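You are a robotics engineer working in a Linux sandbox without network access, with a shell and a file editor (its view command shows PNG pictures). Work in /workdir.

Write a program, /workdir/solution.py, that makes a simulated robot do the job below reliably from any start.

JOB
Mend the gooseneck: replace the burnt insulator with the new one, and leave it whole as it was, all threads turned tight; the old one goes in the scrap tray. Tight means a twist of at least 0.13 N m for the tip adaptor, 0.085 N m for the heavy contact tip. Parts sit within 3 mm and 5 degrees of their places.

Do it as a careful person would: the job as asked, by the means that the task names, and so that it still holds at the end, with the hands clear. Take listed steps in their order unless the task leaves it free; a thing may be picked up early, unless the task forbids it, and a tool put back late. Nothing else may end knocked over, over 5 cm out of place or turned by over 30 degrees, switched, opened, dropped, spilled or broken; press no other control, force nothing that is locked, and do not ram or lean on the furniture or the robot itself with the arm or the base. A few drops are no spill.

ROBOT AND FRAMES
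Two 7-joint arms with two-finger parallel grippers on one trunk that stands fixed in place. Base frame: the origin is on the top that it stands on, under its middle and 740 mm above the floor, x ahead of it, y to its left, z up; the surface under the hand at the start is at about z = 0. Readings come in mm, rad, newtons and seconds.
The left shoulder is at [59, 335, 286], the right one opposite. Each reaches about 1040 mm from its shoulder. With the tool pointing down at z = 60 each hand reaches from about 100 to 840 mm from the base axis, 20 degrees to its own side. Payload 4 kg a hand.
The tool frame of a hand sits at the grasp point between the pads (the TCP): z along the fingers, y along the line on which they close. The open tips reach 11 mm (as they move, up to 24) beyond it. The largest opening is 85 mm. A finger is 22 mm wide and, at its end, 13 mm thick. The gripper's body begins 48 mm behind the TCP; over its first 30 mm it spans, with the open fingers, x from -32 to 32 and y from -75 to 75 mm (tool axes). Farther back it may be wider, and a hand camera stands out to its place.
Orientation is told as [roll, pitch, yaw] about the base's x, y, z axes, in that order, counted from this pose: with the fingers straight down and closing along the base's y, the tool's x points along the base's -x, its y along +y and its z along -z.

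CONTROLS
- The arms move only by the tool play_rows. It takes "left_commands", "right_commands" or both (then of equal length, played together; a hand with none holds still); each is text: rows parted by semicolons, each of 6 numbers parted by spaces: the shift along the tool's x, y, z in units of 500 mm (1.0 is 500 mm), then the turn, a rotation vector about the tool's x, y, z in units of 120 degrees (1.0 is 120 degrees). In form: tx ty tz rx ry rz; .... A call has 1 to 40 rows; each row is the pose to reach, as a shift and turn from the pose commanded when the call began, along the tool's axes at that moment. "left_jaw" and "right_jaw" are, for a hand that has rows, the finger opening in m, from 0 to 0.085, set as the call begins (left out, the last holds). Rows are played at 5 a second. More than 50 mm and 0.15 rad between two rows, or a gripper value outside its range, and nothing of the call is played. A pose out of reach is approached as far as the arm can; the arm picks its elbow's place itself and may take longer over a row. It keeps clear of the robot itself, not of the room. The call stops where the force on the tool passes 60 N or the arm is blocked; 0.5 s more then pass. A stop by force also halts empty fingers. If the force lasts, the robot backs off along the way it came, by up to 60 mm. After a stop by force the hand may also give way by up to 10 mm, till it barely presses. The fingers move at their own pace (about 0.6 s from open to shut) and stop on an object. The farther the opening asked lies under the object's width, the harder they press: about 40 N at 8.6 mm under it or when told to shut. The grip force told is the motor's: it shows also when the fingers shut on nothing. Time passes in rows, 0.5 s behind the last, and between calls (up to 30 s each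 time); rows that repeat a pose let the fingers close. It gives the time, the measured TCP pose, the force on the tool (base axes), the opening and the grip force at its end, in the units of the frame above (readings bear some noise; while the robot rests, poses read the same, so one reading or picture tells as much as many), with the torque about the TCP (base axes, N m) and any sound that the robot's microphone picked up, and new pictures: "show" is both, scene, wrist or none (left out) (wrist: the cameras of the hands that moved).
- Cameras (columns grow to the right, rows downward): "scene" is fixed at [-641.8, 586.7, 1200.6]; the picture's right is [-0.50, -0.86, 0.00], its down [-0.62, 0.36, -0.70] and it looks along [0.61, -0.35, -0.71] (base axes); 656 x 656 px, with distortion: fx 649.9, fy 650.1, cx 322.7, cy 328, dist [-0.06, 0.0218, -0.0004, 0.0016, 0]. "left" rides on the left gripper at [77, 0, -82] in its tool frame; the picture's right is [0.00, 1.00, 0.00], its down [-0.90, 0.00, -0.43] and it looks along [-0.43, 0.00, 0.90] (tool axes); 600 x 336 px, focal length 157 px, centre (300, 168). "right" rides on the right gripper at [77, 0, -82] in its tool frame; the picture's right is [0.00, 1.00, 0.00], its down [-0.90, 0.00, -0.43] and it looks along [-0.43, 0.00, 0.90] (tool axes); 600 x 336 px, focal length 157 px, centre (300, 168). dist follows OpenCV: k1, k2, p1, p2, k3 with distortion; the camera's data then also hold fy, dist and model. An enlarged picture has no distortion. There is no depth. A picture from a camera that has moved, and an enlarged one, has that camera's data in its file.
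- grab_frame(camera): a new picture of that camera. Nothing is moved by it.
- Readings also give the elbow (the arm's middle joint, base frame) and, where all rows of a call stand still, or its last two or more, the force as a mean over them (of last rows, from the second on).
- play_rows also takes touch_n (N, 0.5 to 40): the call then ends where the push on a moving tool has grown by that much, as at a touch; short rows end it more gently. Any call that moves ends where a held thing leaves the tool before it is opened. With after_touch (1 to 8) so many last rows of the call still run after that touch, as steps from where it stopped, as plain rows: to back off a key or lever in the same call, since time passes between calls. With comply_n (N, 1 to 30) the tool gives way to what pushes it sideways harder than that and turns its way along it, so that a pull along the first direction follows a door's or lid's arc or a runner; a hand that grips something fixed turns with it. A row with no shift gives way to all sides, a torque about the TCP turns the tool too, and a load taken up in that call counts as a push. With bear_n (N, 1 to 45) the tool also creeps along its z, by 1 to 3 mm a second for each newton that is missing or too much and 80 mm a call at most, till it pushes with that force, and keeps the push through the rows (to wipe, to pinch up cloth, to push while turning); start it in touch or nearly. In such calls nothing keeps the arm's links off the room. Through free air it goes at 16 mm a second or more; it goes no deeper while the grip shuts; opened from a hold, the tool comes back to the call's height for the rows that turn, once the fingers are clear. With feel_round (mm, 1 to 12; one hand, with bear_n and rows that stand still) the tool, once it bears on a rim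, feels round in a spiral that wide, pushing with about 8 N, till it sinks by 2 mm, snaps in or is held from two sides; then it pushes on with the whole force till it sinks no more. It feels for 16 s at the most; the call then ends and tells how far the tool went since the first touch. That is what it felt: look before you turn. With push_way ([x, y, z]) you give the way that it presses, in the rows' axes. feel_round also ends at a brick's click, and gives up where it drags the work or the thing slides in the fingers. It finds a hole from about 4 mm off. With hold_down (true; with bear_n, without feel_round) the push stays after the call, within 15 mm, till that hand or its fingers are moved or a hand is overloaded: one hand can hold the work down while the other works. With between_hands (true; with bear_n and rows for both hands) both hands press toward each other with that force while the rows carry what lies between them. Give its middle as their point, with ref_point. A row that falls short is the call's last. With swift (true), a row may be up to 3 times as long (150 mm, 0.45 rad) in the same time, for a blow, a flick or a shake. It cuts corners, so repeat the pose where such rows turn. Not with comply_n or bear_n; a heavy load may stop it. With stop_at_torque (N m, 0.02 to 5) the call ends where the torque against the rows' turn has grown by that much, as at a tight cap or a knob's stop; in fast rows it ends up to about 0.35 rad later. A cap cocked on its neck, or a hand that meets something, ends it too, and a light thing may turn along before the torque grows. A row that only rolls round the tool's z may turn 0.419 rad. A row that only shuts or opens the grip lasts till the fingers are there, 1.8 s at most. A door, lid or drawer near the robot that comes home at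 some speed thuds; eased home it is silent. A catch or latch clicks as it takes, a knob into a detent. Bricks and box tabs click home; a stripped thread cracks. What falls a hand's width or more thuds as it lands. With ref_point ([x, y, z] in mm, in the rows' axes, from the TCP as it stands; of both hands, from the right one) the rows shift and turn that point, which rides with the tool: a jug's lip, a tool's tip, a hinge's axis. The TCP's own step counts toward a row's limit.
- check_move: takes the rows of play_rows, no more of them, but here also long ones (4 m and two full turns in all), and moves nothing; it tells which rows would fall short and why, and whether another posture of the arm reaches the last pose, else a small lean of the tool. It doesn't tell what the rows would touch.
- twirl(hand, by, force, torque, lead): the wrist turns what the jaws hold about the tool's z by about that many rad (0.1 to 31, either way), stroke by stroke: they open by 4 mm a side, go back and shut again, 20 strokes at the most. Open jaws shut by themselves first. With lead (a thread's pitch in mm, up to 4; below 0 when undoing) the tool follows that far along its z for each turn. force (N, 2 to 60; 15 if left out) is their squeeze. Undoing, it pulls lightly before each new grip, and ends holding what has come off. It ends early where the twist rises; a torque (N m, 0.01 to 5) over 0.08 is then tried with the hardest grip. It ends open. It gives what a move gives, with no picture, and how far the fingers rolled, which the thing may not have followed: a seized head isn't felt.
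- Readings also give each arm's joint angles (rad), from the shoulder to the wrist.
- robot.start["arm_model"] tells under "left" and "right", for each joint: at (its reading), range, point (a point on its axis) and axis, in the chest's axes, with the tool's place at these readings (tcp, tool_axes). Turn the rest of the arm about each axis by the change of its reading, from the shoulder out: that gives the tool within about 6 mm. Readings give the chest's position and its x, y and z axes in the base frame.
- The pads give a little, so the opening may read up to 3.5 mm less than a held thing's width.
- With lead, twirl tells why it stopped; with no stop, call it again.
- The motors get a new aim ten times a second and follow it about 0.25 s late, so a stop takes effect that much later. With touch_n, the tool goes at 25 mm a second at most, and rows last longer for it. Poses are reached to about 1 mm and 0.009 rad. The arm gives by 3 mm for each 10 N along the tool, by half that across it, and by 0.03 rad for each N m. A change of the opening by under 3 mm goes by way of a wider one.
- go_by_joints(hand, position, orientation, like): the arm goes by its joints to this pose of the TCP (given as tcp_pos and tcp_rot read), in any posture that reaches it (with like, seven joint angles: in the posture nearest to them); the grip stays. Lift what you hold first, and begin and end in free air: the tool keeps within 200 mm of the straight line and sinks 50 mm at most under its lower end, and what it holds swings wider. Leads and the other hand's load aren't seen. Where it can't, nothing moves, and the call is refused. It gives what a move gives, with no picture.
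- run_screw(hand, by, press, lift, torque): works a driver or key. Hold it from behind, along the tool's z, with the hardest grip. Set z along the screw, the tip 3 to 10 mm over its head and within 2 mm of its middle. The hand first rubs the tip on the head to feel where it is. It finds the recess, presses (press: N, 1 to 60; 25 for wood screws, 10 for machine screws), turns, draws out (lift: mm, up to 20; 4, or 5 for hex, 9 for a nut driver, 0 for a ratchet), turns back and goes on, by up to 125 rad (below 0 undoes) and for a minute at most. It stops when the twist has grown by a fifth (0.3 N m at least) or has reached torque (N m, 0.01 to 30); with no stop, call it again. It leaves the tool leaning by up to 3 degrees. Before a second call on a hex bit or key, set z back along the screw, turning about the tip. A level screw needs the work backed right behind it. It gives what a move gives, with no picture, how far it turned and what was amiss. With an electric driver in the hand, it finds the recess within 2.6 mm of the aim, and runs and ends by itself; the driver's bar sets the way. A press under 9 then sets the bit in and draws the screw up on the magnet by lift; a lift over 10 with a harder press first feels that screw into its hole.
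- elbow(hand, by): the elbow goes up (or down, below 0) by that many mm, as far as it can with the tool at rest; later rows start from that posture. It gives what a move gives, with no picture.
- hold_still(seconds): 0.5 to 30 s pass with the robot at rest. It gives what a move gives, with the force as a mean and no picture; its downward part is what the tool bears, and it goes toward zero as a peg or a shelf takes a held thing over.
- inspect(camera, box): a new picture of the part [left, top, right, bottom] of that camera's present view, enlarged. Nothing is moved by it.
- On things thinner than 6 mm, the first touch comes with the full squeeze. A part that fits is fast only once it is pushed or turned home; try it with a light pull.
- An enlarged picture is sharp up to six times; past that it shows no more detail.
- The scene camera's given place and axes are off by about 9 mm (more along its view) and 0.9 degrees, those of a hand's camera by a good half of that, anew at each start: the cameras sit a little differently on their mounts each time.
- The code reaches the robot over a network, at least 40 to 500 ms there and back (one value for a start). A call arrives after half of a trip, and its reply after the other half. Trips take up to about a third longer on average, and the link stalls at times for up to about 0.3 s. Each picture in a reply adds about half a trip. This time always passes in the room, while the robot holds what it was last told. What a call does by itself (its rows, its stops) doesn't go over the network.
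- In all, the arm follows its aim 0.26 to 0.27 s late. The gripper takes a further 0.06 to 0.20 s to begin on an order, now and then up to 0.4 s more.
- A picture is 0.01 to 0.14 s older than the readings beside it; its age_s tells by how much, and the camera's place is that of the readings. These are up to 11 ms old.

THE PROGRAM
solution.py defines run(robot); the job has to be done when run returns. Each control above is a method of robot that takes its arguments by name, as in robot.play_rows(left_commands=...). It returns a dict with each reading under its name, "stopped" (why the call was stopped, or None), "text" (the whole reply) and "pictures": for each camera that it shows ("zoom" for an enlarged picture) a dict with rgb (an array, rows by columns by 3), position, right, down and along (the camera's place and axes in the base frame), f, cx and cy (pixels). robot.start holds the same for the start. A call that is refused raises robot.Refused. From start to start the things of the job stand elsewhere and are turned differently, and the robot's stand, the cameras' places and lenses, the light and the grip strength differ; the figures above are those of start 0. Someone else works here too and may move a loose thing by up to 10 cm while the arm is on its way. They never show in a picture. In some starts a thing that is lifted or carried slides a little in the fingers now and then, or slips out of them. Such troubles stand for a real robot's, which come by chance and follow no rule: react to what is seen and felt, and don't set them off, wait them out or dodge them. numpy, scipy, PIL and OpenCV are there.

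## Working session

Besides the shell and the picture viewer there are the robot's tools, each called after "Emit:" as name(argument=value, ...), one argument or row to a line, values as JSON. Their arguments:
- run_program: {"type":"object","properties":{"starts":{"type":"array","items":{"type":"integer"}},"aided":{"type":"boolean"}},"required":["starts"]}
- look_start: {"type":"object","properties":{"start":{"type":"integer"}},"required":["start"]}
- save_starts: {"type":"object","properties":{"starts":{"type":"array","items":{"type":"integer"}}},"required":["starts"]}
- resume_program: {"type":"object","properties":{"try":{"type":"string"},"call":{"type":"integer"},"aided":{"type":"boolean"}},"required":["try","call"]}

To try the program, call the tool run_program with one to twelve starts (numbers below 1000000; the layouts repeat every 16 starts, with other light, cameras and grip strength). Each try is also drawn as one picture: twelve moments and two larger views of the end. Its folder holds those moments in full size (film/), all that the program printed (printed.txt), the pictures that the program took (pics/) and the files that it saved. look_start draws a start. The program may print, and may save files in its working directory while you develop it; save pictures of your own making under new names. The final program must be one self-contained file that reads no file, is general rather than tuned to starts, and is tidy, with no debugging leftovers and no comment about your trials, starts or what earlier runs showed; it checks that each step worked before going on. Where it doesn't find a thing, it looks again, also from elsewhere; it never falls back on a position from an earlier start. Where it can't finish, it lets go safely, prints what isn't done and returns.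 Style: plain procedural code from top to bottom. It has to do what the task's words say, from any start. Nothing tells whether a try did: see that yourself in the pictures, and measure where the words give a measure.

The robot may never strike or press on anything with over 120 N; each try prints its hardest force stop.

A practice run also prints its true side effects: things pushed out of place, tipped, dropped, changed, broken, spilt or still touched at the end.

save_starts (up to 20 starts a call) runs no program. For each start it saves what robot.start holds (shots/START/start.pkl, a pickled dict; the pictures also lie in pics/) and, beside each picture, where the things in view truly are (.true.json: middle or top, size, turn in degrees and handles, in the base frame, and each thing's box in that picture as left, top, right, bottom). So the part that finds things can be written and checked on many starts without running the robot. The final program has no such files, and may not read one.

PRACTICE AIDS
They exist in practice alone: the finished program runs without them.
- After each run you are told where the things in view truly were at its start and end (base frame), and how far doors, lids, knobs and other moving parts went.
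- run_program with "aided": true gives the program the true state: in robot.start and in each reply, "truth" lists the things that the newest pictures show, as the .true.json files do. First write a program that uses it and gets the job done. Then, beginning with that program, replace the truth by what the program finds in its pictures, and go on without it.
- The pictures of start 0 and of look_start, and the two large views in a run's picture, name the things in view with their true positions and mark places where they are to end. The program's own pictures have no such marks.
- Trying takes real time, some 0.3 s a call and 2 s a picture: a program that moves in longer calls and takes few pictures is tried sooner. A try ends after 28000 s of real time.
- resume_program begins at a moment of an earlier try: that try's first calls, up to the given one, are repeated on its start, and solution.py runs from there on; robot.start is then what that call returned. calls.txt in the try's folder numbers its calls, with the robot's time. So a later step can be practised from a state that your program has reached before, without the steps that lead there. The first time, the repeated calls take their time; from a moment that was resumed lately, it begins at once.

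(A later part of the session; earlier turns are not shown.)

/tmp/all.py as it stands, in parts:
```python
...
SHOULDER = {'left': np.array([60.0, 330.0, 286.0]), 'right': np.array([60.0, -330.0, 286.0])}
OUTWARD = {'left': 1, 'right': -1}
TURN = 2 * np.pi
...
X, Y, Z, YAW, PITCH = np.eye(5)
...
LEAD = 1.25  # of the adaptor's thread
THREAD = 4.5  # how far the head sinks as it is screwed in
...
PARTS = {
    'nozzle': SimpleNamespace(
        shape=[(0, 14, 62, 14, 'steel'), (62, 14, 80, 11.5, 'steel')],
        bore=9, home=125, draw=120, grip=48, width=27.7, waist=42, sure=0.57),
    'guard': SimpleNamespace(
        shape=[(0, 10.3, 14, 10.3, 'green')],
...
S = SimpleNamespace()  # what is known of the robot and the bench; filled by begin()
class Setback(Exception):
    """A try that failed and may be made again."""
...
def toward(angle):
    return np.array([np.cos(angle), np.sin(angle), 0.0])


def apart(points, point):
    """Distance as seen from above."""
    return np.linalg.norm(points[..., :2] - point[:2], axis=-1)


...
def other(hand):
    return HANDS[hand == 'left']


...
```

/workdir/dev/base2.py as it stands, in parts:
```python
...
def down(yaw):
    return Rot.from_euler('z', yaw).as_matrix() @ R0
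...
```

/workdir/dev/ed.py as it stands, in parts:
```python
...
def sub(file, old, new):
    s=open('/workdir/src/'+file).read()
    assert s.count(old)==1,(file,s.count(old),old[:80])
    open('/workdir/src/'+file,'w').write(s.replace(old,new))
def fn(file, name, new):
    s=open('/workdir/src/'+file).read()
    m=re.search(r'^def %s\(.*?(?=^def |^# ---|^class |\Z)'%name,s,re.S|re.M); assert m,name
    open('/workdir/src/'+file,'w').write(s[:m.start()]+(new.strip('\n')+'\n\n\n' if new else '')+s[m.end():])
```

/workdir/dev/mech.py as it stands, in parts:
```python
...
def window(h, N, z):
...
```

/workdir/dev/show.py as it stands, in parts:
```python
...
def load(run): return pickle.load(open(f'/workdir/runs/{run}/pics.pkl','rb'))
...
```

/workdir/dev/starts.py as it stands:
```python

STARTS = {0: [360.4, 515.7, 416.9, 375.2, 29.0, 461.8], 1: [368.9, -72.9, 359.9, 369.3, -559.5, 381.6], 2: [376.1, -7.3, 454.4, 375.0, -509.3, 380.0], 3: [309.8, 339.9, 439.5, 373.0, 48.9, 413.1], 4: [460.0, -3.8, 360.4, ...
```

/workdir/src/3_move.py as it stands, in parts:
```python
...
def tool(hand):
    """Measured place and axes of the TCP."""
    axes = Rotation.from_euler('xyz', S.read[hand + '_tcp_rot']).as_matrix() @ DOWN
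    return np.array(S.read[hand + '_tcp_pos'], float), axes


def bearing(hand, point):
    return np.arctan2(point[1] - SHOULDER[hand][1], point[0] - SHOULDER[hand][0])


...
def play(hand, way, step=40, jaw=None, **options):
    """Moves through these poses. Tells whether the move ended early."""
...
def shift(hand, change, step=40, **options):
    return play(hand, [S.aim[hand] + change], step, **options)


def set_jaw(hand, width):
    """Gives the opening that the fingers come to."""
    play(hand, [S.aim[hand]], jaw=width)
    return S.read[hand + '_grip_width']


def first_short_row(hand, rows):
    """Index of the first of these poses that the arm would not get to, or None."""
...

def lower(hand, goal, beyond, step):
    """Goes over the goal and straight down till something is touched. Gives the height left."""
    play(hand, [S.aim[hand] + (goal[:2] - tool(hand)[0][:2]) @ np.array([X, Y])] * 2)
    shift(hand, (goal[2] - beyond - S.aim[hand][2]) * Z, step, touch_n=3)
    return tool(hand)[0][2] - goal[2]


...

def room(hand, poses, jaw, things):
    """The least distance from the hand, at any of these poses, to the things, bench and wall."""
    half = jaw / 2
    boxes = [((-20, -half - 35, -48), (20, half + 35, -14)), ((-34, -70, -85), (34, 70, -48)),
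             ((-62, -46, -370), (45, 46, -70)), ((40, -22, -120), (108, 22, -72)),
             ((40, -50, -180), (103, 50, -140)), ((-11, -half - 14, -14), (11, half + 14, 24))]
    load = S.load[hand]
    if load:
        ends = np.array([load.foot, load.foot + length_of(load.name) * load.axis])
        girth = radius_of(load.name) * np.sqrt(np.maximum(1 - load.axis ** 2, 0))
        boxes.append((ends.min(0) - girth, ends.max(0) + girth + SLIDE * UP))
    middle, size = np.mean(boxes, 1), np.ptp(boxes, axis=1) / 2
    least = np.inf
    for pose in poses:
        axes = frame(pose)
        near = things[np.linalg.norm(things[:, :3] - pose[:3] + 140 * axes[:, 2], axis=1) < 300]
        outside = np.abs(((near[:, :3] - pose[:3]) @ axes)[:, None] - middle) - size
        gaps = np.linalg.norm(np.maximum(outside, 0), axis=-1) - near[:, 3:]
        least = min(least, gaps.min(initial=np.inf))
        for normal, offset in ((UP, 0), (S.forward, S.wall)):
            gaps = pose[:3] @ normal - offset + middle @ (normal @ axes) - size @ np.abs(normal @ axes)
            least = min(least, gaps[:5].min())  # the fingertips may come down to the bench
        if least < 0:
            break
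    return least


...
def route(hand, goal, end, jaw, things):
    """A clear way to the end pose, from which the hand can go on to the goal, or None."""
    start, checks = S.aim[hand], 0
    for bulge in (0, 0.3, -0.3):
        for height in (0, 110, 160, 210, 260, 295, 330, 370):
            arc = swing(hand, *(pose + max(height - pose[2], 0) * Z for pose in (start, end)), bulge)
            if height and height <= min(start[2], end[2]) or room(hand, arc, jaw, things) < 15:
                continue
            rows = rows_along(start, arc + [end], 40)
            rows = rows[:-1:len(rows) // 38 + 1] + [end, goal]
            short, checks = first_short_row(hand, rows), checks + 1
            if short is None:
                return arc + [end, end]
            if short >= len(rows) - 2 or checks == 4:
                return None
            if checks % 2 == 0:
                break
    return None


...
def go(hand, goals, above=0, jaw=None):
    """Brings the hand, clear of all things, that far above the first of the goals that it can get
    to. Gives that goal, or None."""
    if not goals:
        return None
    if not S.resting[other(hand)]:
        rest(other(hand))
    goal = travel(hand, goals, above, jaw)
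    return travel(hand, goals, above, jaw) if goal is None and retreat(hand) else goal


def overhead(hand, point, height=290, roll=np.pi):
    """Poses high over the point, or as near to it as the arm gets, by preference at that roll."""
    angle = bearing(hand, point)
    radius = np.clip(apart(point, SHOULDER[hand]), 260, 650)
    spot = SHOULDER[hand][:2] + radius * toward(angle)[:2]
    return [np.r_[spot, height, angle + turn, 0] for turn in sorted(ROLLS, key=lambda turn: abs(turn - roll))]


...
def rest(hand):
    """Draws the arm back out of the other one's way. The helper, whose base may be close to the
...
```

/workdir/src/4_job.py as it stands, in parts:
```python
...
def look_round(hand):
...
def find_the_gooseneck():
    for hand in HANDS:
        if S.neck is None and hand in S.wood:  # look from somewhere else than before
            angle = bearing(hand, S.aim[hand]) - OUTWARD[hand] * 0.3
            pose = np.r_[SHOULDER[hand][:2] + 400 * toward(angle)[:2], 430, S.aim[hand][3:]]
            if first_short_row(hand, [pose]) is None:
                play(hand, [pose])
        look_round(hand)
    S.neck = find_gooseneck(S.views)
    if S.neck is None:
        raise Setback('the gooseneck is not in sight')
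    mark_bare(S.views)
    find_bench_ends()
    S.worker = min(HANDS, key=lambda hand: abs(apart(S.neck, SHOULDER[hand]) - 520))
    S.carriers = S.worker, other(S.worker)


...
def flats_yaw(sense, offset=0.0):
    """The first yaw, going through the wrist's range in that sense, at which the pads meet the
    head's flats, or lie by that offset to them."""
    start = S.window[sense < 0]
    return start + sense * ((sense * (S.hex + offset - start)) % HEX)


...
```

```bash
cd /workdir && dev/lc 032_start9 "#299" 16 220; echo; dev/lc 032_start5 "#151 " 400 230 | awk '{n=substr($2,2)+0; if ($1 ~ /^[0-9]/ && (n<=156 || (n>=190 && n<=200) || (n>=246&&n<=262) || (n>=485&&n<=492) || (n>=520 && n<=526))) print}' | head -70
```

```text
 524.2 #299 . l [ 267.7 -186.2 116.1] [-0. 0. -2.92] F [0.2, -0.2, -0.1] Mz -0.01 w 43.1 e49 {'left_jaw': 0.043} 
 524.2 #299 = go left [13] 72 43 -> [ 266.25 -184.75 48. 3.36 0. ]
 524.2 #300 = refine _ nozzle _ [2] 1.0 -> 0.89 mid [ 266.25 -184.75 40. ] [0. 0.] T([266.0, -185.0, 40.0] tilt 0 yaw 80.0 @300)
 525.4 #302 . l [ 267.7 -186.3 116.4] [-0. 0. -2.92] F [0.0, 1.4, 0.3] Mz 0.03 w 43.1 e46 
 526.4 #303 . l [ 265.7 -184.6 117.4] [-0. 0. -2.92] F [-0.1, -0.5, -0.2] Mz 0.0 w 43.1 e49 
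 530.7 #304 . l [ 264.7 -183.6 51.5] [-0. 0. -2.92] F [0.1, 0.5, -0.6] Mz -0.01 w 43.1 e47 {'touch_n': 3} 
 530.7 #304 = lower left [ 266.25 -184.75 48. 3.36 0. ] 0 4 -> 3.5
 530.7 #304 SETBACK the fingers met something beside the nozzle
 530.7 #304 > back_off
 532.0 #305 . l [ 265. -184. 51.8] [-0. 0. -2.92] F [-0.2, 0.0, -0.1] Mz 0.0 w 46.2 e47 {'left_jaw': np.float64(0.046)} 
 533.6 #306 . l [ 264.9 -181.9 123.1] [ 0. 0. -2.92] F [0.3, -0.7, 0.4] Mz -0.01 w 46.2 e47 
 533.6 #306 > put_on nozzle
 533.6 #306 > grab nozzle left
 535.6 #308 . l [ 263.5 -183.9 123.2] [ 0. 0. -2.92] F [-0.2, 0.0, 0.4] Mz -0.04 w 43.1 e46 {'left_jaw': 0.043} 
 535.6 #308 = go left [13] 72 43 -> [ 266.25 -184.75 48. 3.36 0. ]
 535.6 #309 = refine _ nozzle _ [2] 1.0 -> 0.88 mid [ 266.75 -185. 40. ] [0. 0.] T([266.0, -185.0, 40.0] tilt 0 yaw 80.0 @309)

 256.5 #151 . l [ 204.8 -284.6 188. ] [ 0. -0. -2.38] F [-0.4, 0.1, -0.1] Mz 0.03 w 20.8 e9 
 256.5 #151 INJECT low burnt insulator
 256.5 #152 . check left hand (row 7: the arm would meet the other arm; short by 21.0 mm and 0.052 rad; no clear postu
 256.5 #153 . check left hand (row 5: joint 6 at its end ; short by 18.0 mm and 0.
 256.5 #154 . check left hand (row 10: joint 6 at its end ; short by 
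 256.5 #155 . check left hand (row 5: joint 6 at its end (1 is at th
 256.5 #156 . check left hand (row 8: the arm would meet the other arm; short by 21.0 mm and 0.105 rad; a
 274.1 #190 . l [-184.7 -63.3 46.1] [-0. 1.15 -0.41] F [-0.6, -0.7, -0.8] Mz -0.01 w 20.8 e-253 
 275.1 #191 . l [-184.6 -63.4 46.3] [-0. 1.15 -0.41] F [1.2, -0.1, -0.1] Mz 0.01 w 44.9 e-253 {'left_jaw': 0.045} 
 276.2 #192 . l [-185. -62. 106.6] [-0. 1.15 -0.41] F [-0.1, 0.0, -0.5] Mz 0.04 w 44.9 e-259 
 277.4 #193 . l [-185. -61.9 106.9] [-0. 1.15 -0.41] F [-0.5, -0.3, 0.5] Mz 0.0 w 0.0 e-257 {'left_jaw': 0.0} 
 277.4 #193 SETBACK the burnt insulator slipped out of the fingers
 277.4 #193 > back_off
 278.7 #194 . l [-185. -61.9 106.9] [-0. 1.15 -0.41] F [0.2, 0.4, 0.2] Mz 0.0 w 45.5 e-257 {'left_jaw': np.float64(0.046)} 
 280.3 #195 . l [-185.1 -61.3 176.2] [-0. 1.15 -0.41] F [-1.3, 0.3, 0.2] Mz -0.02 w 45.5 e-261 
 280.3 #195 > scrap_burnt_insulator
 280.3 #195 > search burnt insulator
 284.3 #196 . l [-185.4 -60.7 176. ] [-0. 1.15 -0.41] F [0.3, 0.5, -0.5] Mz -0.03 w 45.5 e-33 {'hand': 'left', 'by': 248.32407053296333} 
 284.3 #197 . check left hand (row 8: the arm would meet the robot's body; short by 0.0 mm and 0.052 rad; another posture of the arm reaches 
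 284.3 #198 . check left hand (row 8: the arm would meet the robot's body; short by 12.0 mm and 0.052 rad; another posture of the
 284.3 #199 . check left hand (row 8: the arm would meet the robot's body; short by 0.0 mm and 0.157 rad; another posture of the arm reaches the last pose)
 284.3 #200 . check left hand (row 9: the arm would meet the robot's body; short by 0.0 mm and 0.157 rad; another posture of the arm reaches the last po
 291.1 #246 . check left hand (row 7: the arm would meet the robot's body; short by 20.0 mm and 0.14 rad; no clear posture reaches the last pose from here; it does with the tool 
 291.1 #247 . check left hand (row 9: the arm would meet the robot's body; short by 6.0 mm and 0.035 rad; no clear posture reaches the last pose from here; it d
 291.1 #248 . check left hand (row 9: the arm would meet the robot's body; short by 4.0 mm and 0.035 rad; no clear posture reaches the last pose from here; it d
 291.1 #248 = go left [17] -> None
 291.1 #248 > rest left
 293.1 #249 . l [-185.3 -60.8 176. ] [-0. 1.15 -0.41] F [0.8, -0.2, 0.0] Mz -0.03 w 45.5 e-33 
 293.1 #250 . check left hand (row 7: the arm would meet the robot's body; short by 6.0 mm and 0.035 rad; another post
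 293.1 #251 . check left hand (row 8: the arm would meet the robot's body; short by 9.0 mm and 0.052 rad; another pos
 293.1 #252 . check left hand (row 8: the arm would meet the robot's body; short by 3.0 mm and 0.105 rad; no clear posture reaches the last pose 
 293.1 #253 . check left hand (row 8: the arm would meet the robot's body; short by 21.0 mm and 0.07 rad; no clear posture re
 293.1 #254 . check left hand (row 7: the arm would meet the robot's body; short by 19.0 mm and 0.105 rad; no clear posture reaches the last pose from here; it does with the tool
 293.1 #255 . check left hand (row 7: the arm would meet the robot's body; short by 20.0 mm and 0.14 rad; no clear posture reaches the last pose from here; it does with the tool 
 293.1 #256 . check left hand (row 9: the arm would meet the robot's body; short by 6.0 mm and 0.035 rad; no clear posture reaches the last pose from here; it d
 293.1 #257 . check left hand (row 9: the arm would meet the robot's body; short by 4.0 mm and 0.035 rad; no clear posture reaches the last pose from here; it d
 302.3 #258 . l [112.3 106.2 439.8] [ 0. -0. 1.79] F [0.7, -0.3, -0.1] Mz 0.0 w 45.5 e8 {'hand': 'left'} 
 302.3 #258 = go right [17] -> None
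 302.3 #259 . check left hand (row 20: the arm would meet the robot's body; short by 7.0 mm and 0.017 rad; another posture of the arm reaches the last pose)
 302.3 #259 = go left [17] -> None
 302.3 #259 = go right [17] -> None
 302.3 #260 . check left hand (row 20: the arm would meet the robot's body; short by 7.0 mm and 0.017 rad; another posture of the arm reaches the last pose)
 302.3 #260 = go left [17] -> None
 302.3 #260 = go right [17] -> None
 311.2 #262 . l [ 14.7 -62. 288.4] [-0. 0.01 1.82] F [-1.3, 0.9, -0.1] Mz -0.02 w 85.4 e-30 {'left_jaw': 0.085} 
 311.2 #262 = go left [17] -> [ 15. -61.9 290. 1.81 0. ]
 372.8 #485 . l [-174.1 -67.1 27.1] [ 0.01 -0. 1.75] F [-0.9, 0.0, 0.0] Mz 0.01 w 36.5 e-274 {'touch_n': 3} 
 372.8 #485 = lower left [-173.75 -68.9 26.5 1.75 0. ] 0 4 -> 0.6
 374.0 #486 . l [-174. -67.2 26.9] [ 0.01 -0. 1.75] F [0.3, 0.1, 0.0] Mz -0.02 w 20.8 e-274 {'left_jaw': 0.0} 
 375.6 #487 . l [-172.9 -66.9 62.2] [ 0. -0. 1.75] F [-0.2, -0.1, 0.2] Mz 0.01 w 20.8 e-274 
 377.2 #488 . l [-174.2 -66.3 61.4] [ 0.01 -0. 1.75] F [-0.7, 0.5, 0.1] Mz 0.0 w 20.8 e-246 {'hand': 'left', 'by': 240.9271189639362} ['left hand out of reach, approached as far as the arm can: row 1']
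 377.2 #489 . check left hand (row 7: the arm would meet the other arm; short by 61.0 mm and 0.052 rad; another posture of the arm reaches
 377.2 #490 . check left hand (row 7: the arm would meet the other arm; short by 15.0 mm and 0.017 rad; another posture of the arm rea
 377.2 #491 . check left hand (row 12: the arm would meet the other arm; short by 6.0 mm and 0.0 rad; another posture of the arm re
 377.2 #492 . check left hand (row 13: the arm would meet the other arm; short by 49.0 mm and 0.035 rad; another posture of the arm
 383.8 #520 . check left hand (row 10: the arm would meet the other arm; short by 61.0 mm and 0.07 rad; another posture of the arm reac
 383.8 #521 . check left hand (row 1: the arm would meet the robot's body; short by 21.0 mm and 0.0 rad; another posture of the 
 383.8 #522 . check left hand (row 9: the arm would meet the other arm; short by 9.0 mm and 
```

```bash
cd /workdir && cat runs/02[4-9]_*/printed.txt runs/03*/printed.txt | grep -i setback | sed -E 's/(guard|nozzle|head|new insulator|burnt insulator)/X/g' | sort | uniq -c | sort -rn
```

```text
     45 Setback: no hand can get at the X
     26 Setback: 0.0851 is not a number from 0 to 0.085
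     22 Setback: the X is not to be seen
     19 Setback: the contact tip is not between the fingers
     19 Setback: the X slipped out of the fingers
     10 Setback: 0.0852 is not a number from 0 to 0.085
      7 Setback: the X could not be gripped upright
      6 Setback: the X is not where it seems to be
      3 Setback: the X does not go on
      2 Setback: the left hand does not get to the tray
      2 Setback: the fingers met something beside the X
      2 Setback: the X is not rightly between the fingers
      2 Setback: the X is not clearly seen
      1 Setback: the right arm was held up
      1 Setback: the hand does not get over the gooseneck
      1 Setback: the X stood in the way of the X
      1 Setback: the X is not in the tray
      1 Setback: the X is no longer in the fingers
```

```bash
cd /workdir && cp -r src src_032 && cat > /tmp/e.py <<'EOF'
exec(open('dev/ed.py').read())
fn('3_move.py', 'lower', '''def lower(hand, goal, beyond, step):
    """Goes over the goal and straight down. Gives the height left if something is touched, else 0."""
    play(hand, [S.aim[hand] + (goal[:2] - tool(hand)[0][:2]) @ np.array([X, Y])] * 2)
    stopped = shift(hand, (goal[2] - beyond - S.aim[hand][2]) * Z, step, touch_n=3)
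    return tool(hand)[0][2] - goal[2] if stopped else 0
''')
sub('3_move.py', '''        rest(other(hand))
    goal = travel''', '''        rest(other(hand))
    if abs(S.read[hand + '_joint angles'][2]) > 1.7:  # wound up, which narrows the wrist's range
        rest(hand)
    goal = travel''')
fn('4_job.py', 'stroke', '''def turn_to(hand, yaw, rise=0.0, **options):
    """Turns the hand over the gooseneck. Tells whether the twist stopped it."""
    stopped = play(hand, [S.aim[hand], np.r_[S.aim[hand][:2], S.aim[hand][2] + rise, yaw, 0]], **options)
    reached = S.aim[hand][3]
    if S.read[hand + '_grip_width'] < 13:  # the pads lie on the flats
        S.hex = reached
    if 'out of reach' in S.read['text']:
        S.window[int(yaw > reached)] = reached - np.copysign(0.15, yaw - reached)
        raise Setback('the wrist does not turn that far')
    return stopped


def stroke(hand, sense, **options):
    """Grips the tip anew and turns it by up to half a turn; sense 1 undoes.
    Tells whether the twist stopped it."""
    start = flats_yaw(sense)
    turn_to(hand, start, jaw=26)
    if abs(set_jaw(hand, 0) - PARTS['head'].width) > 2:
        raise Setback('the contact tip is not between the fingers')
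    turn = np.clip(S.window[sense > 0] - start, -np.pi, np.pi)
    lowest = PARTS['head'].home + PARTS['head'].grip
    height = np.clip(S.aim[hand][2] + LEAD * turn / TURN, lowest, lowest + THREAD)
    return turn_to(hand, start + turn, height - S.aim[hand][2], **options)
''')
EOF
python3 /tmp/e.py; cat dev/ed.py; grep -n "def tighten" -A14 src/4_job.py
```

```text
import re
def sub(file, old, new):
    s=open('/workdir/src/'+file).read()
    assert s.count(old)==1,(file,s.count(old),old[:80])
    open('/workdir/src/'+file,'w').write(s.replace(old,new))
def fn(file, name, new):
    s=open('/workdir/src/'+file).read()
    m=re.search(r'^def %s\(.*?(?=^def |^# ---|^class |\Z)'%name,s,re.S|re.M); assert m,name
    open('/workdir/src/'+file,'w').write(s[:m.start()]+(new.strip('\n')+'\n\n\n' if new else '')+s[m.end():])
462:def tighten(hand):
463-    """Turns on in small steps. Tells whether the twist got high enough. It is read right after
464-    each step, as the pads creep, and as a mean over three steps, as it is noisy."""
465-    twists = []
466-    while len(twists) < 24 and S.aim[hand][3] - 0.07 > S.window[0]:
467-        shift(hand, -0.07 * YAW)
468-        twists.append(S.read[hand + '_moment'][2])
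469-        if S.read[hand + '_grip_width'] < 13:  # the pads still lie on the flats
470-            S.hex = S.aim[hand][3]
471-        if sum(twists[-3:]) > 3 * TIGHT:
472-            return True
473-    return False
474-
475-
476-# ---------------------------------------------------------------- the steps of the job
```

```bash
cd /workdir && cat > /tmp/e.py <<'EOF'
exec(open('dev/ed.py').read())
fn('4_job.py', 'turn_to', '''def check_turn(hand, sense):
    """Where the last turn in that sense fell short, notes that the wrist's range ends there."""
    if 'out of reach' in S.read['text']:
        S.window[sense > 0] = S.aim[hand][3] - 0.15 * sense
        raise Setback('the wrist does not turn that far')
''')
fn('4_job.py', 'stroke', '''def stroke(hand, sense, **options):
    """Grips the tip anew and turns it by up to half a turn; sense 1 undoes.
    Tells whether the twist stopped it."""
    start = flats_yaw(sense)
    play(hand, [S.aim[hand], np.r_[S.aim[hand][:3], start, 0]], jaw=26)
    check_turn(hand, -sense)
    if abs(set_jaw(hand, 0) - PARTS['head'].width) > 2:
        raise Setback('the contact tip is not between the fingers')
    turn = np.clip(S.window[sense > 0] - start, -np.pi, np.pi)
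    lowest = PARTS['head'].home + PARTS['head'].grip
    rise = np.clip(S.aim[hand][2] + LEAD * turn / TURN, lowest, lowest + THREAD) - S.aim[hand][2]
    stopped = shift(hand, turn * YAW + rise * Z, **options)
    S.hex = S.aim[hand][3]
    check_turn(hand, sense)
    return stopped
''')
sub('4_job.py', '''            S.hex = S.aim[hand][3]
        if sum(twists''', '''            S.hex = S.aim[hand][3]
        check_turn(hand, -1)
        if sum(twists''')
EOF
python3 /tmp/e.py; cat > /tmp/f.py <<'EOF'
FAULTS = {3: [('new insulator','low')], 10: [('new insulator','low')], 0: [('guard','low')], 15: [('head','low')], 4: [('new insulator','low')], 8: [('guard','low')]}
EOF
./mk.sh dev dev/starts.py /tmp/f.py dev/drop.py
```

```text
(no output)
```

Emit:
run_program(
  starts=[3,10,0,15,4,8],
  aided=true,
)

```text
start 3: the program ran to its end; ended at 734 s after 376 calls; force stops 0; side effects: none; picture: runs/034_start3/film.png
truly, at the start (base frame, mm): insulator middle [286.0, 198.0, 8.0], turned 152.0 degrees; heavy contact tip middle [210.0, 292.0, 182.0], turned -135.0 degrees; push-on nozzle middle [210.0, 292.0, 165.0], turned -135.0 degrees; scrap top [173.0, 74.0, 4.0], turned -122.0 degrees; grooved drive roll middle [274.0, 2.0, 10.0], turned -141.0 degrees; leaflet middle [565.0, 223.0, 133.0], turned -150.0 degrees
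truly, at the end (base frame, mm): insulator middle [210.0, 292.0, 133.0], turned -140.0 degrees; spatter guard middle [211.0, 292.0, 178.0], turned 36.0 degrees; heavy contact tip middle [210.0, 292.0, 182.0], turned -23.0 degrees; push-on nozzle middle [210.0, 292.0, 165.0], turned -171.0 degrees; burnt insulator middle [175.0, 73.0, 12.0], turned -137.0 degrees; scrap top [173.0, 74.0, 4.0], turned -122.0 degrees
Setback: the head is not where it was put
Setback: the new insulator slipped out of the fingers
The gooseneck is mended.

start 10: the program ran to its end; ended at 463 s after 302 calls; force stops 0; side effects: none; picture: runs/034_start10/film.png
truly, at the start (base frame, mm): insulator middle [31.0, 159.0, 8.0], turned -153.0 degrees; heavy contact tip middle [210.0, 292.0, 182.0], turned -135.0 degrees; push-on nozzle middle [210.0, 292.0, 165.0], turned -135.0 degrees; scrap top [142.0, 45.0, 4.0], turned -135.0 degrees; leaflet middle [555.0, 228.0, 133.0], turned -142.0 degrees; grooved drive roll middle [274.0, 2.0, 10.0], turned -141.0 degrees; scrap tray middle [142.0, 45.0, 13.0], turned -135.0 degrees
truly, at the end (base frame, mm): insulator middle [431.0, -103.0, 11.0], turned 102.0 degrees; gas diffuser middle [296.0, 58.0, 32.0], turned -22.0 degrees; spatter guard middle [217.0, 160.0, 7.0], turned -119.0 degrees; tip adaptor middle [296.0, 58.0, 20.0], turned -22.0 degrees; heavy contact tip middle [296.0, 58.0, 52.0], turned -21.0 degrees; push-on nozzle middle [310.0, 248.0, 40.0], turned -105.0 degrees; burnt insulator middle [140.0, 41.0, 12.0], turned -134.0 degrees; scrap top [142.0, 45.0, 4.0], turned -135.0 degrees
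Setback: the new insulator slipped out of the fingers
Setback: no hand can get at the new insulator
Setback: the new insulator is not to be seen
Setback: the new insulator is not to be seen
Setback: the new insulator is not to be seen
Setback: the new insulator is not to be seen
Setback: the new insulator is not to be seen
Not done: put on the new insulator; set in the adaptor with diffuser and tip; turn the threads tight; put on the spatter guard; push on the nozzle.

start 0: the program ran to its end; ended at 668 s after 502 calls; force stops 0; side effects: none; picture: runs/034_start0/film.png
truly, at the start (base frame, mm): insulator middle [153.0, 58.0, 8.0], turned -95.0 degrees; push-on nozzle middle [42.0, 155.0, 165.0], turned -90.0 degrees; scrap top [82.0, -179.0, 4.0], turned -124.0 degrees; leaflet middle [272.0, 398.0, 133.0], turned -78.0 degrees
truly, at the end (base frame, mm): insulator middle [42.0, 155.0, 133.0], turned -99.0 degrees; spatter guard middle [42.0, 155.0, 178.0], turned -71.0 degrees; heavy contact tip middle [42.0, 155.0, 182.0], turned -81.0 degrees; push-on nozzle middle [42.0, 155.0, 165.0], turned -130.0 degrees; burnt insulator middle [86.0, -184.0, 12.0], turned -83.0 degrees; scrap top [82.0, -179.0, 4.0], turned -124.0 degrees; inlet guide middle [-48.0, -125.0, 20.0], turned -92.0 degrees; scrap tray middle [82.0, -179.0, 13.0], turned -124.0 degrees
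Setback: the guard slipped out of the fingers
The gooseneck is mended.

start 15: the program ran to its end; ended at 606 s after 389 calls; force stops 0; side effects: none; picture: runs/034_start15/film.png
truly, at the start (base frame, mm): insulator middle [195.0, 49.0, 8.0], turned 13.0 degrees; push-on nozzle middle [92.0, 105.0, 165.0], turned -90.0 degrees; scrap top [100.0, -129.0, 4.0], turned 97.0 degrees; leaflet middle [290.0, 414.0, 133.0], turned -90.0 degrees; grooved drive roll middle [342.0, -55.0, 10.0], turned -96.0 degrees
truly, at the end (base frame, mm): insulator middle [92.0, 105.0, 133.0], turned 8.0 degrees; spatter guard middle [93.0, 106.0, 178.0], turned -60.0 degrees; heavy contact tip middle [92.0, 105.0, 182.0], turned -92.0 degrees; push-on nozzle middle [92.0, 105.0, 165.0], turned -91.0 degrees; scrap top [100.0, -129.0, 4.0], turned 97.0 degrees; inlet guide middle [2.0, -175.0, 20.0], turned -92.0 degrees; scrap tray middle [100.0, -129.0, 13.0], turned 97.0 degrees
Setback: the head slipped out of the fingers
The gooseneck is mended.

start 4: the program ran to its end; ended at 70 s after 36 calls; force stops 0; side effects: none; picture: runs/034_start4/film.png
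truly, at the start (base frame, mm): insulator middle [203.0, -194.0, 8.0], turned 160.0 degrees; heavy contact tip middle [203.0, -285.0, 182.0], turned -45.0 degrees; push-on nozzle middle [203.0, -285.0, 165.0], turned -45.0 degrees; scrap top [442.0, -482.0, 4.0], turned -56.0 degrees; leaflet middle [319.0, -28.0, 133.0], turned -41.0 degrees; inlet guide middle [337.0, -547.0, 20.0], turned -47.0 degrees; grooved drive roll middle [493.0, -221.0, 10.0], turned -51.0 degrees; scrap tray middle [442.0, -482.0, 13.0], turned -56.0 degrees
truly, at the end (base frame, mm): insulator middle [203.0, -194.0, 8.0], turned 160.0 degrees; heavy contact tip middle [203.0, -285.0, 182.0], turned -45.0 degrees; push-on nozzle middle [203.0, -285.0, 165.0], turned -45.0 degrees; scrap top [442.0, -482.0, 4.0], turned -56.0 degrees; leaflet middle [319.0, -28.0, 133.0], turned -41.0 degrees
Setback: the gooseneck is out of reach
Setback: the gooseneck is out of reach
Setback: the gooseneck is out of reach
Setback: the gooseneck is out of reach
Setback: the gooseneck is out of reach
Setback: the gooseneck is out of reach
Setback: the gooseneck is out of reach
Not done: measure the gooseneck; take off the nozzle; take off the spatter guard; loosen the tip adaptor; unscrew the adaptor with diffuser and tip; put the burnt insulator in the scrap tray; put on the new insulator; set in the adaptor with diffuser and tip; turn the threads tight; put on the spatter guard; push on the nozzle.

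start 8: the program ran to its end; ended at 445 s after 311 calls; force stops 0; side effects: tr guard on the floor; picture: runs/034_start8/film.png
truly, at the start (base frame, mm): insulator middle [17.0, -106.0, 8.0], turned 128.0 degrees; heavy contact tip middle [108.0, -205.0, 182.0], turned 90.0 degrees; push-on nozzle middle [108.0, -205.0, 165.0], turned 90.0 degrees; scrap top [106.0, 129.0, 4.0], turned 88.0 degrees
truly, at the end (base frame, mm): insulator middle [17.0, -106.0, 8.0], turned 128.0 degrees; gas diffuser middle [108.0, -205.0, 162.0], turned 90.0 degrees; tip adaptor middle [108.0, -205.0, 150.0], turned 90.0 degrees; heavy contact tip middle [108.0, -205.0, 182.0], turned 90.0 degrees; push-on nozzle middle [208.0, -161.0, 40.0], turned 82.0 degrees; burnt insulator middle [108.0, -205.0, 133.0], turned 90.0 degrees; scrap top [106.0, 129.0, 4.0], turned 88.0 degrees; inlet guide middle [198.0, 75.0, 20.0], turned 88.0 degrees; scrap tray middle [106.0, 129.0, 13.0], turned 88.0 degrees
Setback: the guard slipped out of the fingers
Setback: the guard is not to be seen
Setback: the guard is not to be seen
Setback: the guard is not to be seen
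Setback: the guard is not to be seen
Setback: the guard is not to be seen
Setback: the guard is not to be seen
Not done: take off the spatter guard; loosen the tip adaptor; unscrew the adaptor with diffuser and tip; put the burnt insulator in the scrap tray; put on the new insulator; set in the adaptor with diffuser and tip; turn the threads tight; put on the spatter guard; push on the nozzle.
```

```bash
cd /workdir && dev/lc 034_start4 "#0" 50 260
```

```text
 0.0 #0 layout 4 [('new insulator', 'low')]
 0.0 #0 > find_the_gooseneck
 1.9 #2 . l [460.5 -4. 360.3] [0. 0. 0.35] F [0.3, 0.4, 0.1] Mz 0.02 w 85.2 e-15 J0.6,0.5,-0.1,1.0,0.0,1.6,2.1 
 7.0 #5 . l [459.7 -4.1 360.3] [ 0. -0. 2.45] F [0.2, -0.3, -0.2] Mz -0.01 w 85.2 e28 J0.9,0.5,0.3,1.0,-0.2,1.6,0.1 
 12.1 #8 . l [460.3 -3.2 359.9] [ 0. 0. -1.74] F [-0.3, 0.4, 0.9] Mz -0.02 w 85.2 e82 J1.1,0.6,0.8,1.0,-0.4,1.7,-1.8 
 14.9 #11 . r [ 355.6 -498.5 423.3] [ 0. -0. 0.53] F [0.8, -0.9, 0.2] Mz -0.04 w 85.1 e-1 J-0.2,0.1,0.4,1.4,-0.0,1.7,-2.1 
 20.0 #14 . r [ 355.7 -498.5 423.5] [ 0. -0. 2.62] F [-0.4, -0.2, 0.3] Mz -0.01 w 85.1 e0 J-0.3,0.1,0.3,1.4,-0.0,1.7,0.0 
 25.1 #17 . r [ 356.1 -498.1 424. ] [ 0. -0. -1.56] F [-0.6, 0.0, -0.6] Mz 0.02 w 85.1 e0 J-0.3,0.1,0.2,1.4,-0.0,1.7,2.1 
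 25.1 #18 = find_gooseneck [6] -> [ 205. -285. 5.5] T([203.0, -285.0, 165.0] tilt 0 yaw -45.0 @18)
 25.1 #18 > measure_the_gooseneck
 25.1 #18 > rest right
 33.9 #19 . r [ 143.4 -544.2 439.8] [-0. 0.01 1.94] F [0.6, -0.3, -0.2] Mz -0.03 w 85.1 e0 J-1.3,-0.2,-0.0,1.6,-0.0,1.7,0.0 {'hand': 'right'} 
 37.5 #20 . r [-249.8 -613.5 440.5] [-0. 0. 0.74] F [-0.4, 0.1, 0.6] Mz 0.0 w 85.1 e-13 J-2.2,0.3,0.3,1.1,-0.1,1.8,0.1 {'hand': 'right'} 
 39.3 #21 . l [460.5 -3.1 360.2] [ 0. 0. -1.74] F [-0.6, 0.9, 0.0] Mz -0.01 w 85.2 e44 J0.9,0.5,0.5,1.0,-0.2,1.6,-1.9 {'hand': 'left', 'by': 16.846931118734943} 
 39.3 #21 = go left [17] -> None
 39.3 #21 SETBACK the gooseneck is out of reach
 39.3 #21 > back_off
 41.5 #22 . l [460.4 -3.1 360. ] [ 0. 0. -1.74] F [0.1, 0.0, -0.7] Mz 0.03 w 85.2 e44 J0.9,0.5,0.5,1.0,-0.2,1.6,-1.9 {'left_jaw': np.float64(0.085)} 
 42.6 #23 . l [460.4 -3.2 360. ] [ 0. 0. -1.74] F [1.1, 1.1, -0.2] Mz 0.0 w 85.2 e44 J0.9,0.5,0.5,1.0,-0.2,1.6,-1.9 
 42.6 #23 > measure_the_gooseneck
 42.6 #23 = go left [17] -> None
 42.6 #23 SETBACK the gooseneck is out of reach
 42.6 #23 > back_off
 44.9 #24 . l [460.4 -3.1 360. ] [ 0. 0. -1.74] F [0.2, 0.3, -0.2] Mz 0.03 w 85.2 e44 J0.9,0.5,0.5,1.0,-0.2,1.6,-1.9 {'left_jaw': np.float64(0.085)} 
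 46.0 #25 . l [460.4 -3.1 360. ] [ 0. 0. -1.74] F [0.1, -0.3, 1.0] Mz 0.01 w 85.2 e44 J0.9,0.5,0.5,1.0,-0.2,1.6,-1.9 
 46.0 #25 > measure_the_gooseneck
 46.0 #25 = go left [17] -> None
 46.0 #25 SETBACK the gooseneck is out of reach
 46.0 #25 > back_off
 48.4 #26 . l [460.4 -3.1 360. ] [ 0. 0. -1.74] F [-0.3, -0.8, -0.4] Mz 0.03 w 85.2 e44 J0.9,0.5,0.5,1.0,-0.2,1.6,-1.9 {'left_jaw': np.float64(0.085)} 
 49.5 #27 . l [460.4 -3.1 360. ] [ 0. 0. -1.74] F [0.0, 0.3, -0.1] Mz 0.03 w 85.2 e44 J0.9,0.5,0.5,1.0,-0.2,1.6,-1.9 
 49.5 #27 > measure_the_gooseneck
 49.5 #27 = go left [17] -> None
 49.5 #27 SETBACK the gooseneck is out of reach
 49.5 #27 > back_off
 51.7 #28 . l [460.4 -3.1 360. ] [ 0. 0. -1.74] F [0.2, 0.5, -0.2] Mz -0.01 w 85.2 e44 J0.9,0.5,0.5,1.0,-0.2,1.6,-1.9 {'left_jaw': np.float64(0.085)} 
 52.8 #29 . l [460.4 -3.1 360. ] [ 0. 0. -1.74] F [0.3, 0.7, -0.8] Mz 0.0 w 85.2 e44 J0.9,0.5,0.5,1.0,-0.2,1.6,-1.9 
 52.8 #29 > measure_the_gooseneck
 52.8 #29 = go left [17] -> None
 52.8 #29 SETBACK the gooseneck is out of reach
 52.8 #29 > back_off
 54.9 #30 . l [460.4 -3.1 360. ] [ 0. 0. -1.74] F [-0.2, -0.5, -0.2] Mz -0.04 w 85.2 e44 J0.9,0.5,0.5,1.0,-0.2,1.6,-1.9 {'left_jaw': np.float64(0.085)} 
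 56.0 #31 . l [460.4 -3.2 360. ] [ 0. 0. -1.74] F [0.4, 0.2, -0.1] Mz 0.0 w 85.2 e44 J0.9,0.5,0.5,1.0,-0.2,1.6,-1.9 
 56.0 #31 > measure_the_gooseneck
 56.0 #31 = go left [17] -> None
 56.0 #31 SETBACK the gooseneck is out of reach
 56.0 #31 > back_off
 58.0 #32 . l [460.4 -3.1 360. ] [ 0. 0. -1.74] F [0.2, -0.8, -1.6] Mz 0.0 w 85.2 e44 J0.9,0.5,0.5,1.0,-0.2,1.6,-1.9 {'left_jaw': np.float64(0.085)} 
 59.1 #33 . l [460.4 -3.1 360. ] [ 0. 0. -1.74] F [-1.1, 0.2, -0.1] Mz 0.0 w 85.2 e44 J0.9,0.5,0.5,1.0,-0.2,1.6,-1.9 
 59.1 #33 > measure_the_gooseneck
```

```bash
cd /workdir && dev/lg 034_start10 200 | awk '/INJECT/{p=1} p' | head -40; dev/lg 034_start3 200 | grep -B12 -A10 "SETBACK the head is not where"
```

```text
 268.4 #168   INJECT low new insulator
 283.6 #209   SETBACK the new insulator slipped out of the fingers
 283.6 #209  > back_off
 286.3 #211  > put_on new insulator
 286.3 #211   > grab new insulator right
 286.3 #211    > search new insulator
 293.3 #214     = go right [17] -> [456.   -33.8  290.     3.79   0.  ]
 293.3 #216     = refine _ new insulator _ [2] 2.5 -> 0.71 mid [ 431.  -104.8    8. ] [0. 0.] T([431.0, -103.0, 11.0] tilt 90 yaw 102.0 @216)
 293.3 #216     = refine _ new insulator _ [3] 2.5 -> 0.87 mid [ 431.5  -104.05   10.5 ] [0.24 1.57] T([431.0, -103.0, 11.0] tilt 90 yaw 102.0 @216)
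 293.3 #216     = refine _ new insulator _ [1] 2.5 -> 0.00 mid [209.95 291.54 124.5 ] [0. 0.] T([431.0, -103.0, 11.0] tilt 90 yaw 102.0 @216)
 293.3 #217     = refine _ new insulator _ [2] 1.0 -> 0.44 mid [ 431.   -105.55    8.  ] [0. 0.] T([431.0, -103.0, 11.0] tilt 90 yaw 102.0 @217)
 293.3 #217     = refine _ new insulator _ [3] 1.0 -> 0.95 mid [ 431.5 -104.3   10.5] [0.22 1.57] T([431.0, -103.0, 11.0] tilt 90 yaw 102.0 @217)
 293.3 #217    = go right [0] 55 36.0 -> None
 299.4 #221    = go right [5] 55 36.0 -> None
 299.4 #221    = go left [0] 55 36.0 -> None
 299.4 #221     > rest right
 302.6 #222    = go left [5] 55 36.0 -> None
 302.6 #222    SETBACK no hand can get at the new insulator
 302.6 #222  > back_off
 302.6 #222  > put_on new insulator
 302.6 #222   > grab new insulator right
 302.6 #222    > search new insulator
 302.6 #222     = go right [17] -> None
 302.6 #222     = go left [17] -> None
 302.6 #222     = go right [17] -> None
 302.6 #222     = go left [17] -> None
 302.6 #222     = go right [17] -> None
 302.6 #222     = go left [17] -> None
 302.6 #222     = go right [17] -> None
 302.6 #222     = go left [17] -> None
 317.2 #224     = go right [17] -> [523.68  67.2  290.     3.86   0.  ]
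 317.2 #226     = refine _ new insulator _ [2] 2.5 -> 0.00 mid [389.18 -67.3    8.  ] [0. 0.] T([431.0, -103.0, 11.0] tilt 90 yaw 102.0 @226)
 317.2 #226     = refine _ new insulator _ [3] 2.5 -> 0.00 mid [389.18 -67.3   10.5 ] [-0.51  1.57] T([431.0, -103.0, 11.0] tilt 90 yaw 102.0 @226)
 317.2 #226     = refine _ new insulator _ [1] 2.5 -> 0.00 mid [209.95 291.54 124.5 ] [0. 0.] T([431.0, -103.0, 11.0] tilt 90 yaw 102.0 @226)
 320.9 #228     = go right [17] -> [323.68  67.2  290.     4.13   0.  ]
 320.9 #230     = refine _ new insulator _ [2] 2.5 -> 0.05 mid [283.18  46.7    8.  ] [0. 0.] T([431.0, -103.0, 11.0] tilt 90 yaw 102.0 @230)
 320.9 #230     = refine _ new insulator _ [3] 2.5 -> 0.14 mid [284.93  45.45  10.5 ] [-0.06  1.57] T([431.0, -103.0, 11.0] tilt 90 yaw 102.0 @230)
 320.9 #230     = refine _ new insulator _ [1] 2.5 -> 0.00 mid [209.95 291.54 124.5 ] [0. 0.] T([431.0, -103.0, 11.0] tilt 90 yaw 102.0 @230)
 324.7 #232     = go right [17] -> [ 223.68 -106.01  290.      4.09    0.  ]
 324.7 #234     = refine _ new insulator _ [2] 2.5 -> 0.00 mid [  89.18 -240.51    8.  ] [0. 0.] T([431.0, -103.0, 11.0] tilt 90 yaw 102.0 @234)
 155.1 #87   = lower right [210.28 291.76 166.  ] 0 4 -> 0.0
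 162.5 #92  > take_off head
 162.5 #92   > grab head right
 165.0 #94    = go right [3] 55 33.4 -> [210.28 291.76 199.5    2.36   0.  ]
 165.0 #95    = refine _ head _ [1] 1.0 -> 0.57 mid [210.28 291.76 182.75] [0. 0.] T([210.0, 292.0, 182.0] tilt 0 yaw -105.0 @95)
 172.1 #99    = lower right [210.28 291.76 199.75   2.36   0.  ] 0 4 -> 0.0
 173.6 #100    > unscrew right
 267.8 #132   > set_down right right
 271.6 #134    = go right [6] 45 -> [108.38 131.16  69.51   5.66   0.  ]
 277.8 #136    = lower right [108.38 131.16  69.51   5.66   0.  ] 16 2.5 -> 0.6
 277.8 #136    > release right [110. 130.   0.   0.   0.]
 281.0 #139     = refine _ head _ [2] 1.0 -> 0.04 mid [ 94.   141.75  52.5 ] [0. 0.] T([40.0, 163.0, 9.0] tilt 91 yaw -117.0 @139)
 281.0 #139   SETBACK the head is not where it was put
 281.0 #139  > back_off
 284.9 #141  > take_off head
 284.9 #141   > grab head right
 284.9 #141    > search head
 288.8 #143     = go right [17] -> [110.   130.   290.     4.61   0.  ]
 288.8 #145     = refine _ head _ [2] 2.5 -> 0.29 mid [ 55.   171.25  52.5 ] [0. 0.] T([40.0, 163.0, 9.0] tilt 91 yaw -117.0 @145)
 288.8 #145     = refine _ head _ [3] 2.5 -> 0.79 mid [ 39.99 161.81   9.2 ] [2.68 1.57] T([40.0, 163.0, 9.0] tilt 91 yaw -117.0 @145)
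 288.8 #145     = refine _ head _ [1] 2.5 -> 0.00 mid [210.28 291.76 174.  ] [0. 0.] T([40.0, 163.0, 9.0] tilt 91 yaw -117.0 @145)
 288.8 #146     = refine _ head _ [3] 1.0 -> 0.74 mid [ 40.24 161.81   9.2 ] [2.68 1.57] T([40.0, 163.0, 9.0] tilt 91 yaw -117.0 @146)
 302.3 #150    = go right [2] 55 33.4 -> [ 47.45 158.18  28.21   5.82  -0.55]
```

```bash
cd /workdir && dev/lc 034_start3 "#128 " 24 240; python3 - <<'EOF'
import numpy as np
G=np.stack(np.meshgrid(np.arange(-400,900,5),np.arange(-800,800,5),indexing='ij'),-1).astype(float)
for run,neck in (('034_start4',(203,-285,-45)),('034_start10',(210,292,-135)),('034_start3',(210,292,-135)),('034_start0',(42,155,-90)),('034_start15',(92,105,-90)),('034_start8',(108,-205,90))):
    b=np.load('runs/%s/bare.npy'%run); a=np.radians(neck[2]-90); f=np.array([np.cos(a),np.sin(a)])
    d=-(G[b]-neck[:2])@f
    print(run, np.percentile(d,[0.1,1,50,99,99.9]).round())
EOF
```

```text
 257.2 #128 . r [208.6 293.8 202.8] [-0.01 -0.01 2.36] F [-1.6, -0.8, 0.5] Mz -0.01 w 25.6 e-48 J1.5,0.9,0.5,0.8,-0.4,1.5,-1.9 {'right_jaw': 0.026} 
 258.7 #129 . r [207.6 294.3 203.4] [-0.01 -0.01 2.37] F [-0.6, -0.2, 0.2] Mz -0.02 w 12.1 e-48 J1.5,0.9,0.5,0.8,-0.4,1.5,-1.9 {'right_jaw': 0.0} 
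 264.2 #130 . r [210.6 292.1 204. ] [ 0. -0.01 -0.78] F [2.6, -2.5, 1.1] Mz 0.01 w 12.1 e20 J1.3,0.9,-0.2,0.8,0.1,1.5,1.0 
 265.8 #131 . r [208.8 293.6 206.8] [-0. -0.01 -0.78] F [1.9, -1.7, -2.2] Mz -0.01 w 12.1 e25 J1.3,0.9,-0.2,0.8,0.1,1.5,1.0 {'touch_n': 4} 
 267.8 #132 . r [206.3 294.5 241.7] [ 0. 0. -0.78] F [-0.1, 0.2, -1.4] Mz 0.03 w 12.1 e22 J1.3,0.9,-0.2,0.7,0.1,1.6,1.0 
 267.8 #132 > set_down right right
 271.6 #134 . r [108.2 134.2 111.1] [ 0. 0. -0.61] F [-0.2, 0.0, -0.5] Mz 0.03 w 12.1 e44 J1.3,0.6,-0.2,1.7,0.2,0.8,0.9 
 271.6 #134 = go right [6] 45 -> [108.38 131.16 69.51 5.66 0. ]
 272.9 #135 . r [107.6 131.4 112.6] [ 0. 0. -0.61] F [0.4, 0.7, -0.6] Mz 0.03 w 12.1 e40 J1.3,0.6,-0.2,1.7,0.2,0.8,0.9 
 277.8 #136 . r [106.6 130.9 70.1] [ 0. 0. -0.61] F [0.0, 0.5, 0.2] Mz 0.03 w 12.1 e41 J1.3,0.7,-0.2,1.8,0.2,0.7,0.9 {'touch_n': 3} ['TOUCH']
 277.8 #136 = lower right [108.38 131.16 69.51 5.66 0. ] 16 2.5 -> 0.6
 277.8 #136 > release right [110. 130. 0. 0. 0.]
 279.1 #137 . r [106.5 130.9 70. ] [ 0. 0. -0.61] F [0.0, 0.0, 0.0] Mz 0.01 w 33.6 e42 J1.3,0.7,-0.2,1.8,0.2,0.7,0.9 {'right_jaw': 0.0334} 
 281.0 #138 . r [105.8 129. 122.2] [ 0. 0. -0.61] F [-0.1, 0.7, -0.5] Mz 0.0 w 33.6 e45 J1.3,0.6,-0.2,1.7,0.2,0.8,0.9 
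 281.0 #139 = refine _ head _ [2] 1.0 -> 0.04 mid [ 94. 141.75 52.5 ] [0. 0.] T([40.0, 163.0, 9.0] tilt 91 yaw -117.0 @139)
 281.0 #139 SETBACK the head is not where it was put
 281.0 #139 > back_off
 283.0 #140 . r [105.8 129.1 122.3] [ 0. 0. -0.61] F [0.1, 0.8, 0.4] Mz -0.01 w 45.7 e45 J1.3,0.6,-0.2,1.7,0.2,0.8,0.9 {'right_jaw': np.float64(0.046)} 
 284.9 #141 . r [105.6 130. 196. ] [ 0. 0. -0.61] F [-0.2, 0.5, 0.1] Mz -0.02 w 45.7 e43 J1.3,0.5,-0.3,1.6,0.1,1.1,0.9 
 284.9 #141 > take_off head
 284.9 #141 > grab head right
 284.9 #141 > search head
 288.8 #143 . r [107.5 131.9 293.8] [ 0. 0. -1.66] F [0.8, 0.2, -0.4] Mz 0.01 w 85.5 e12 J1.4,0.4,-0.0,1.4,0.0,1.3,0.0 {'right_jaw': 0.085} 
 288.8 #143 = go right [17] -> [110. 130. 290. 4.61 0. ]
034_start4 [-186. -175.  150.  521.  528.]
034_start10 [-197. -182.  168.  525.  528.]
034_start3 [-190. -179.  164.  518.  528.]
034_start0 [-187. -177.  178.  528.  533.]
034_start15 [-187. -177.  198.  523.  533.]
034_start8 [-192. -182.  138.  503.  508.]
```

```bash
cd /workdir && cat > /tmp/e.py <<'EOF'
exec(open('dev/ed.py').read())
sub('3_move.py', '''def room(hand, poses, jaw, things):
    """The least distance from the hand, at any of these poses, to the things, bench and wall."""''',
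'''def room(hand, poses, jaw, things, slack=0):
    """The least distance from the hand, at any of these poses, to the things, the bench and
    the wall, which counts as that much farther off."""''')
sub('3_move.py', "(S.forward, S.wall)):", "(S.forward, S.wall - slack)):")
sub('3_move.py', '''    start, checks = S.aim[hand], 0
''', '''    start, checks = S.aim[hand], 0
    slack = max(13, 16 - room(hand, [start + 300 * Z], jaw, things[:0]))  # no height gets it off the wall
''')
sub('3_move.py', "room(hand, arc, jaw, things) < 15", "room(hand, arc, jaw, things, slack) < 15")
sub('3_move.py', '''    angle = bearing(hand, point)
    radius = np.clip(apart(point, SHOULDER[hand]), 260, 650)
''', '''    point = point[:2] + max(S.wall + 110 - point[:2] @ S.forward[:2], 0) * S.forward[:2]
    angle = bearing(hand, point)
    radius = np.clip(apart(point, SHOULDER[hand]), 260, 650)
''')
sub('4_job.py', '''        if S.neck is None and hand in S.wood:  # look from somewhere else than before
            angle = bearing(hand, S.aim[hand]) - OUTWARD[hand] * 0.3
            pose = np.r_[SHOULDER[hand][:2] + 400 * toward(angle)[:2], 430, S.aim[hand][3:]]
            if first_short_row(hand, [pose]) is None:
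                play(hand, [pose])
        look_round(hand)
''', '''        again = hand in S.wood  # then it looks from somewhere else than before
        angle = bearing(hand, S.aim[hand]) - OUTWARD[hand] * 0.3 * again
        radius = min(apart(S.aim[hand], SHOULDER[hand]), 450)  # so that the camera clears the wall
        pose = np.r_[SHOULDER[hand][:2] + radius * toward(angle)[:2], S.aim[hand][2:]]
        if apart(pose, S.aim[hand]) > 10 and first_short_row(hand, [pose]) is None:
            play(hand, [pose])
        look_round(hand)
''')
EOF
python3 /tmp/e.py; cat > /tmp/f.py <<'EOF'
FAULTS = {10: [('new insulator','low')], 4: [('new insulator','low')]}
EOF
./mk.sh dev dev/starts.py /tmp/f.py dev/drop.py; for r in 3 0 15 10 8; do echo $r $(grep -oE "J[-0-9.,]+" runs/034_start$r/log.txt | awk -F, '{a=$3<0?-$3:$3; if (a>1.2) printf "%s ", $3}' | cut -c1-400); grep -c "> rest" runs/034_start$r/log.txt; done
```

```text
3
2
0
4
15
2
10
7
8
8
```

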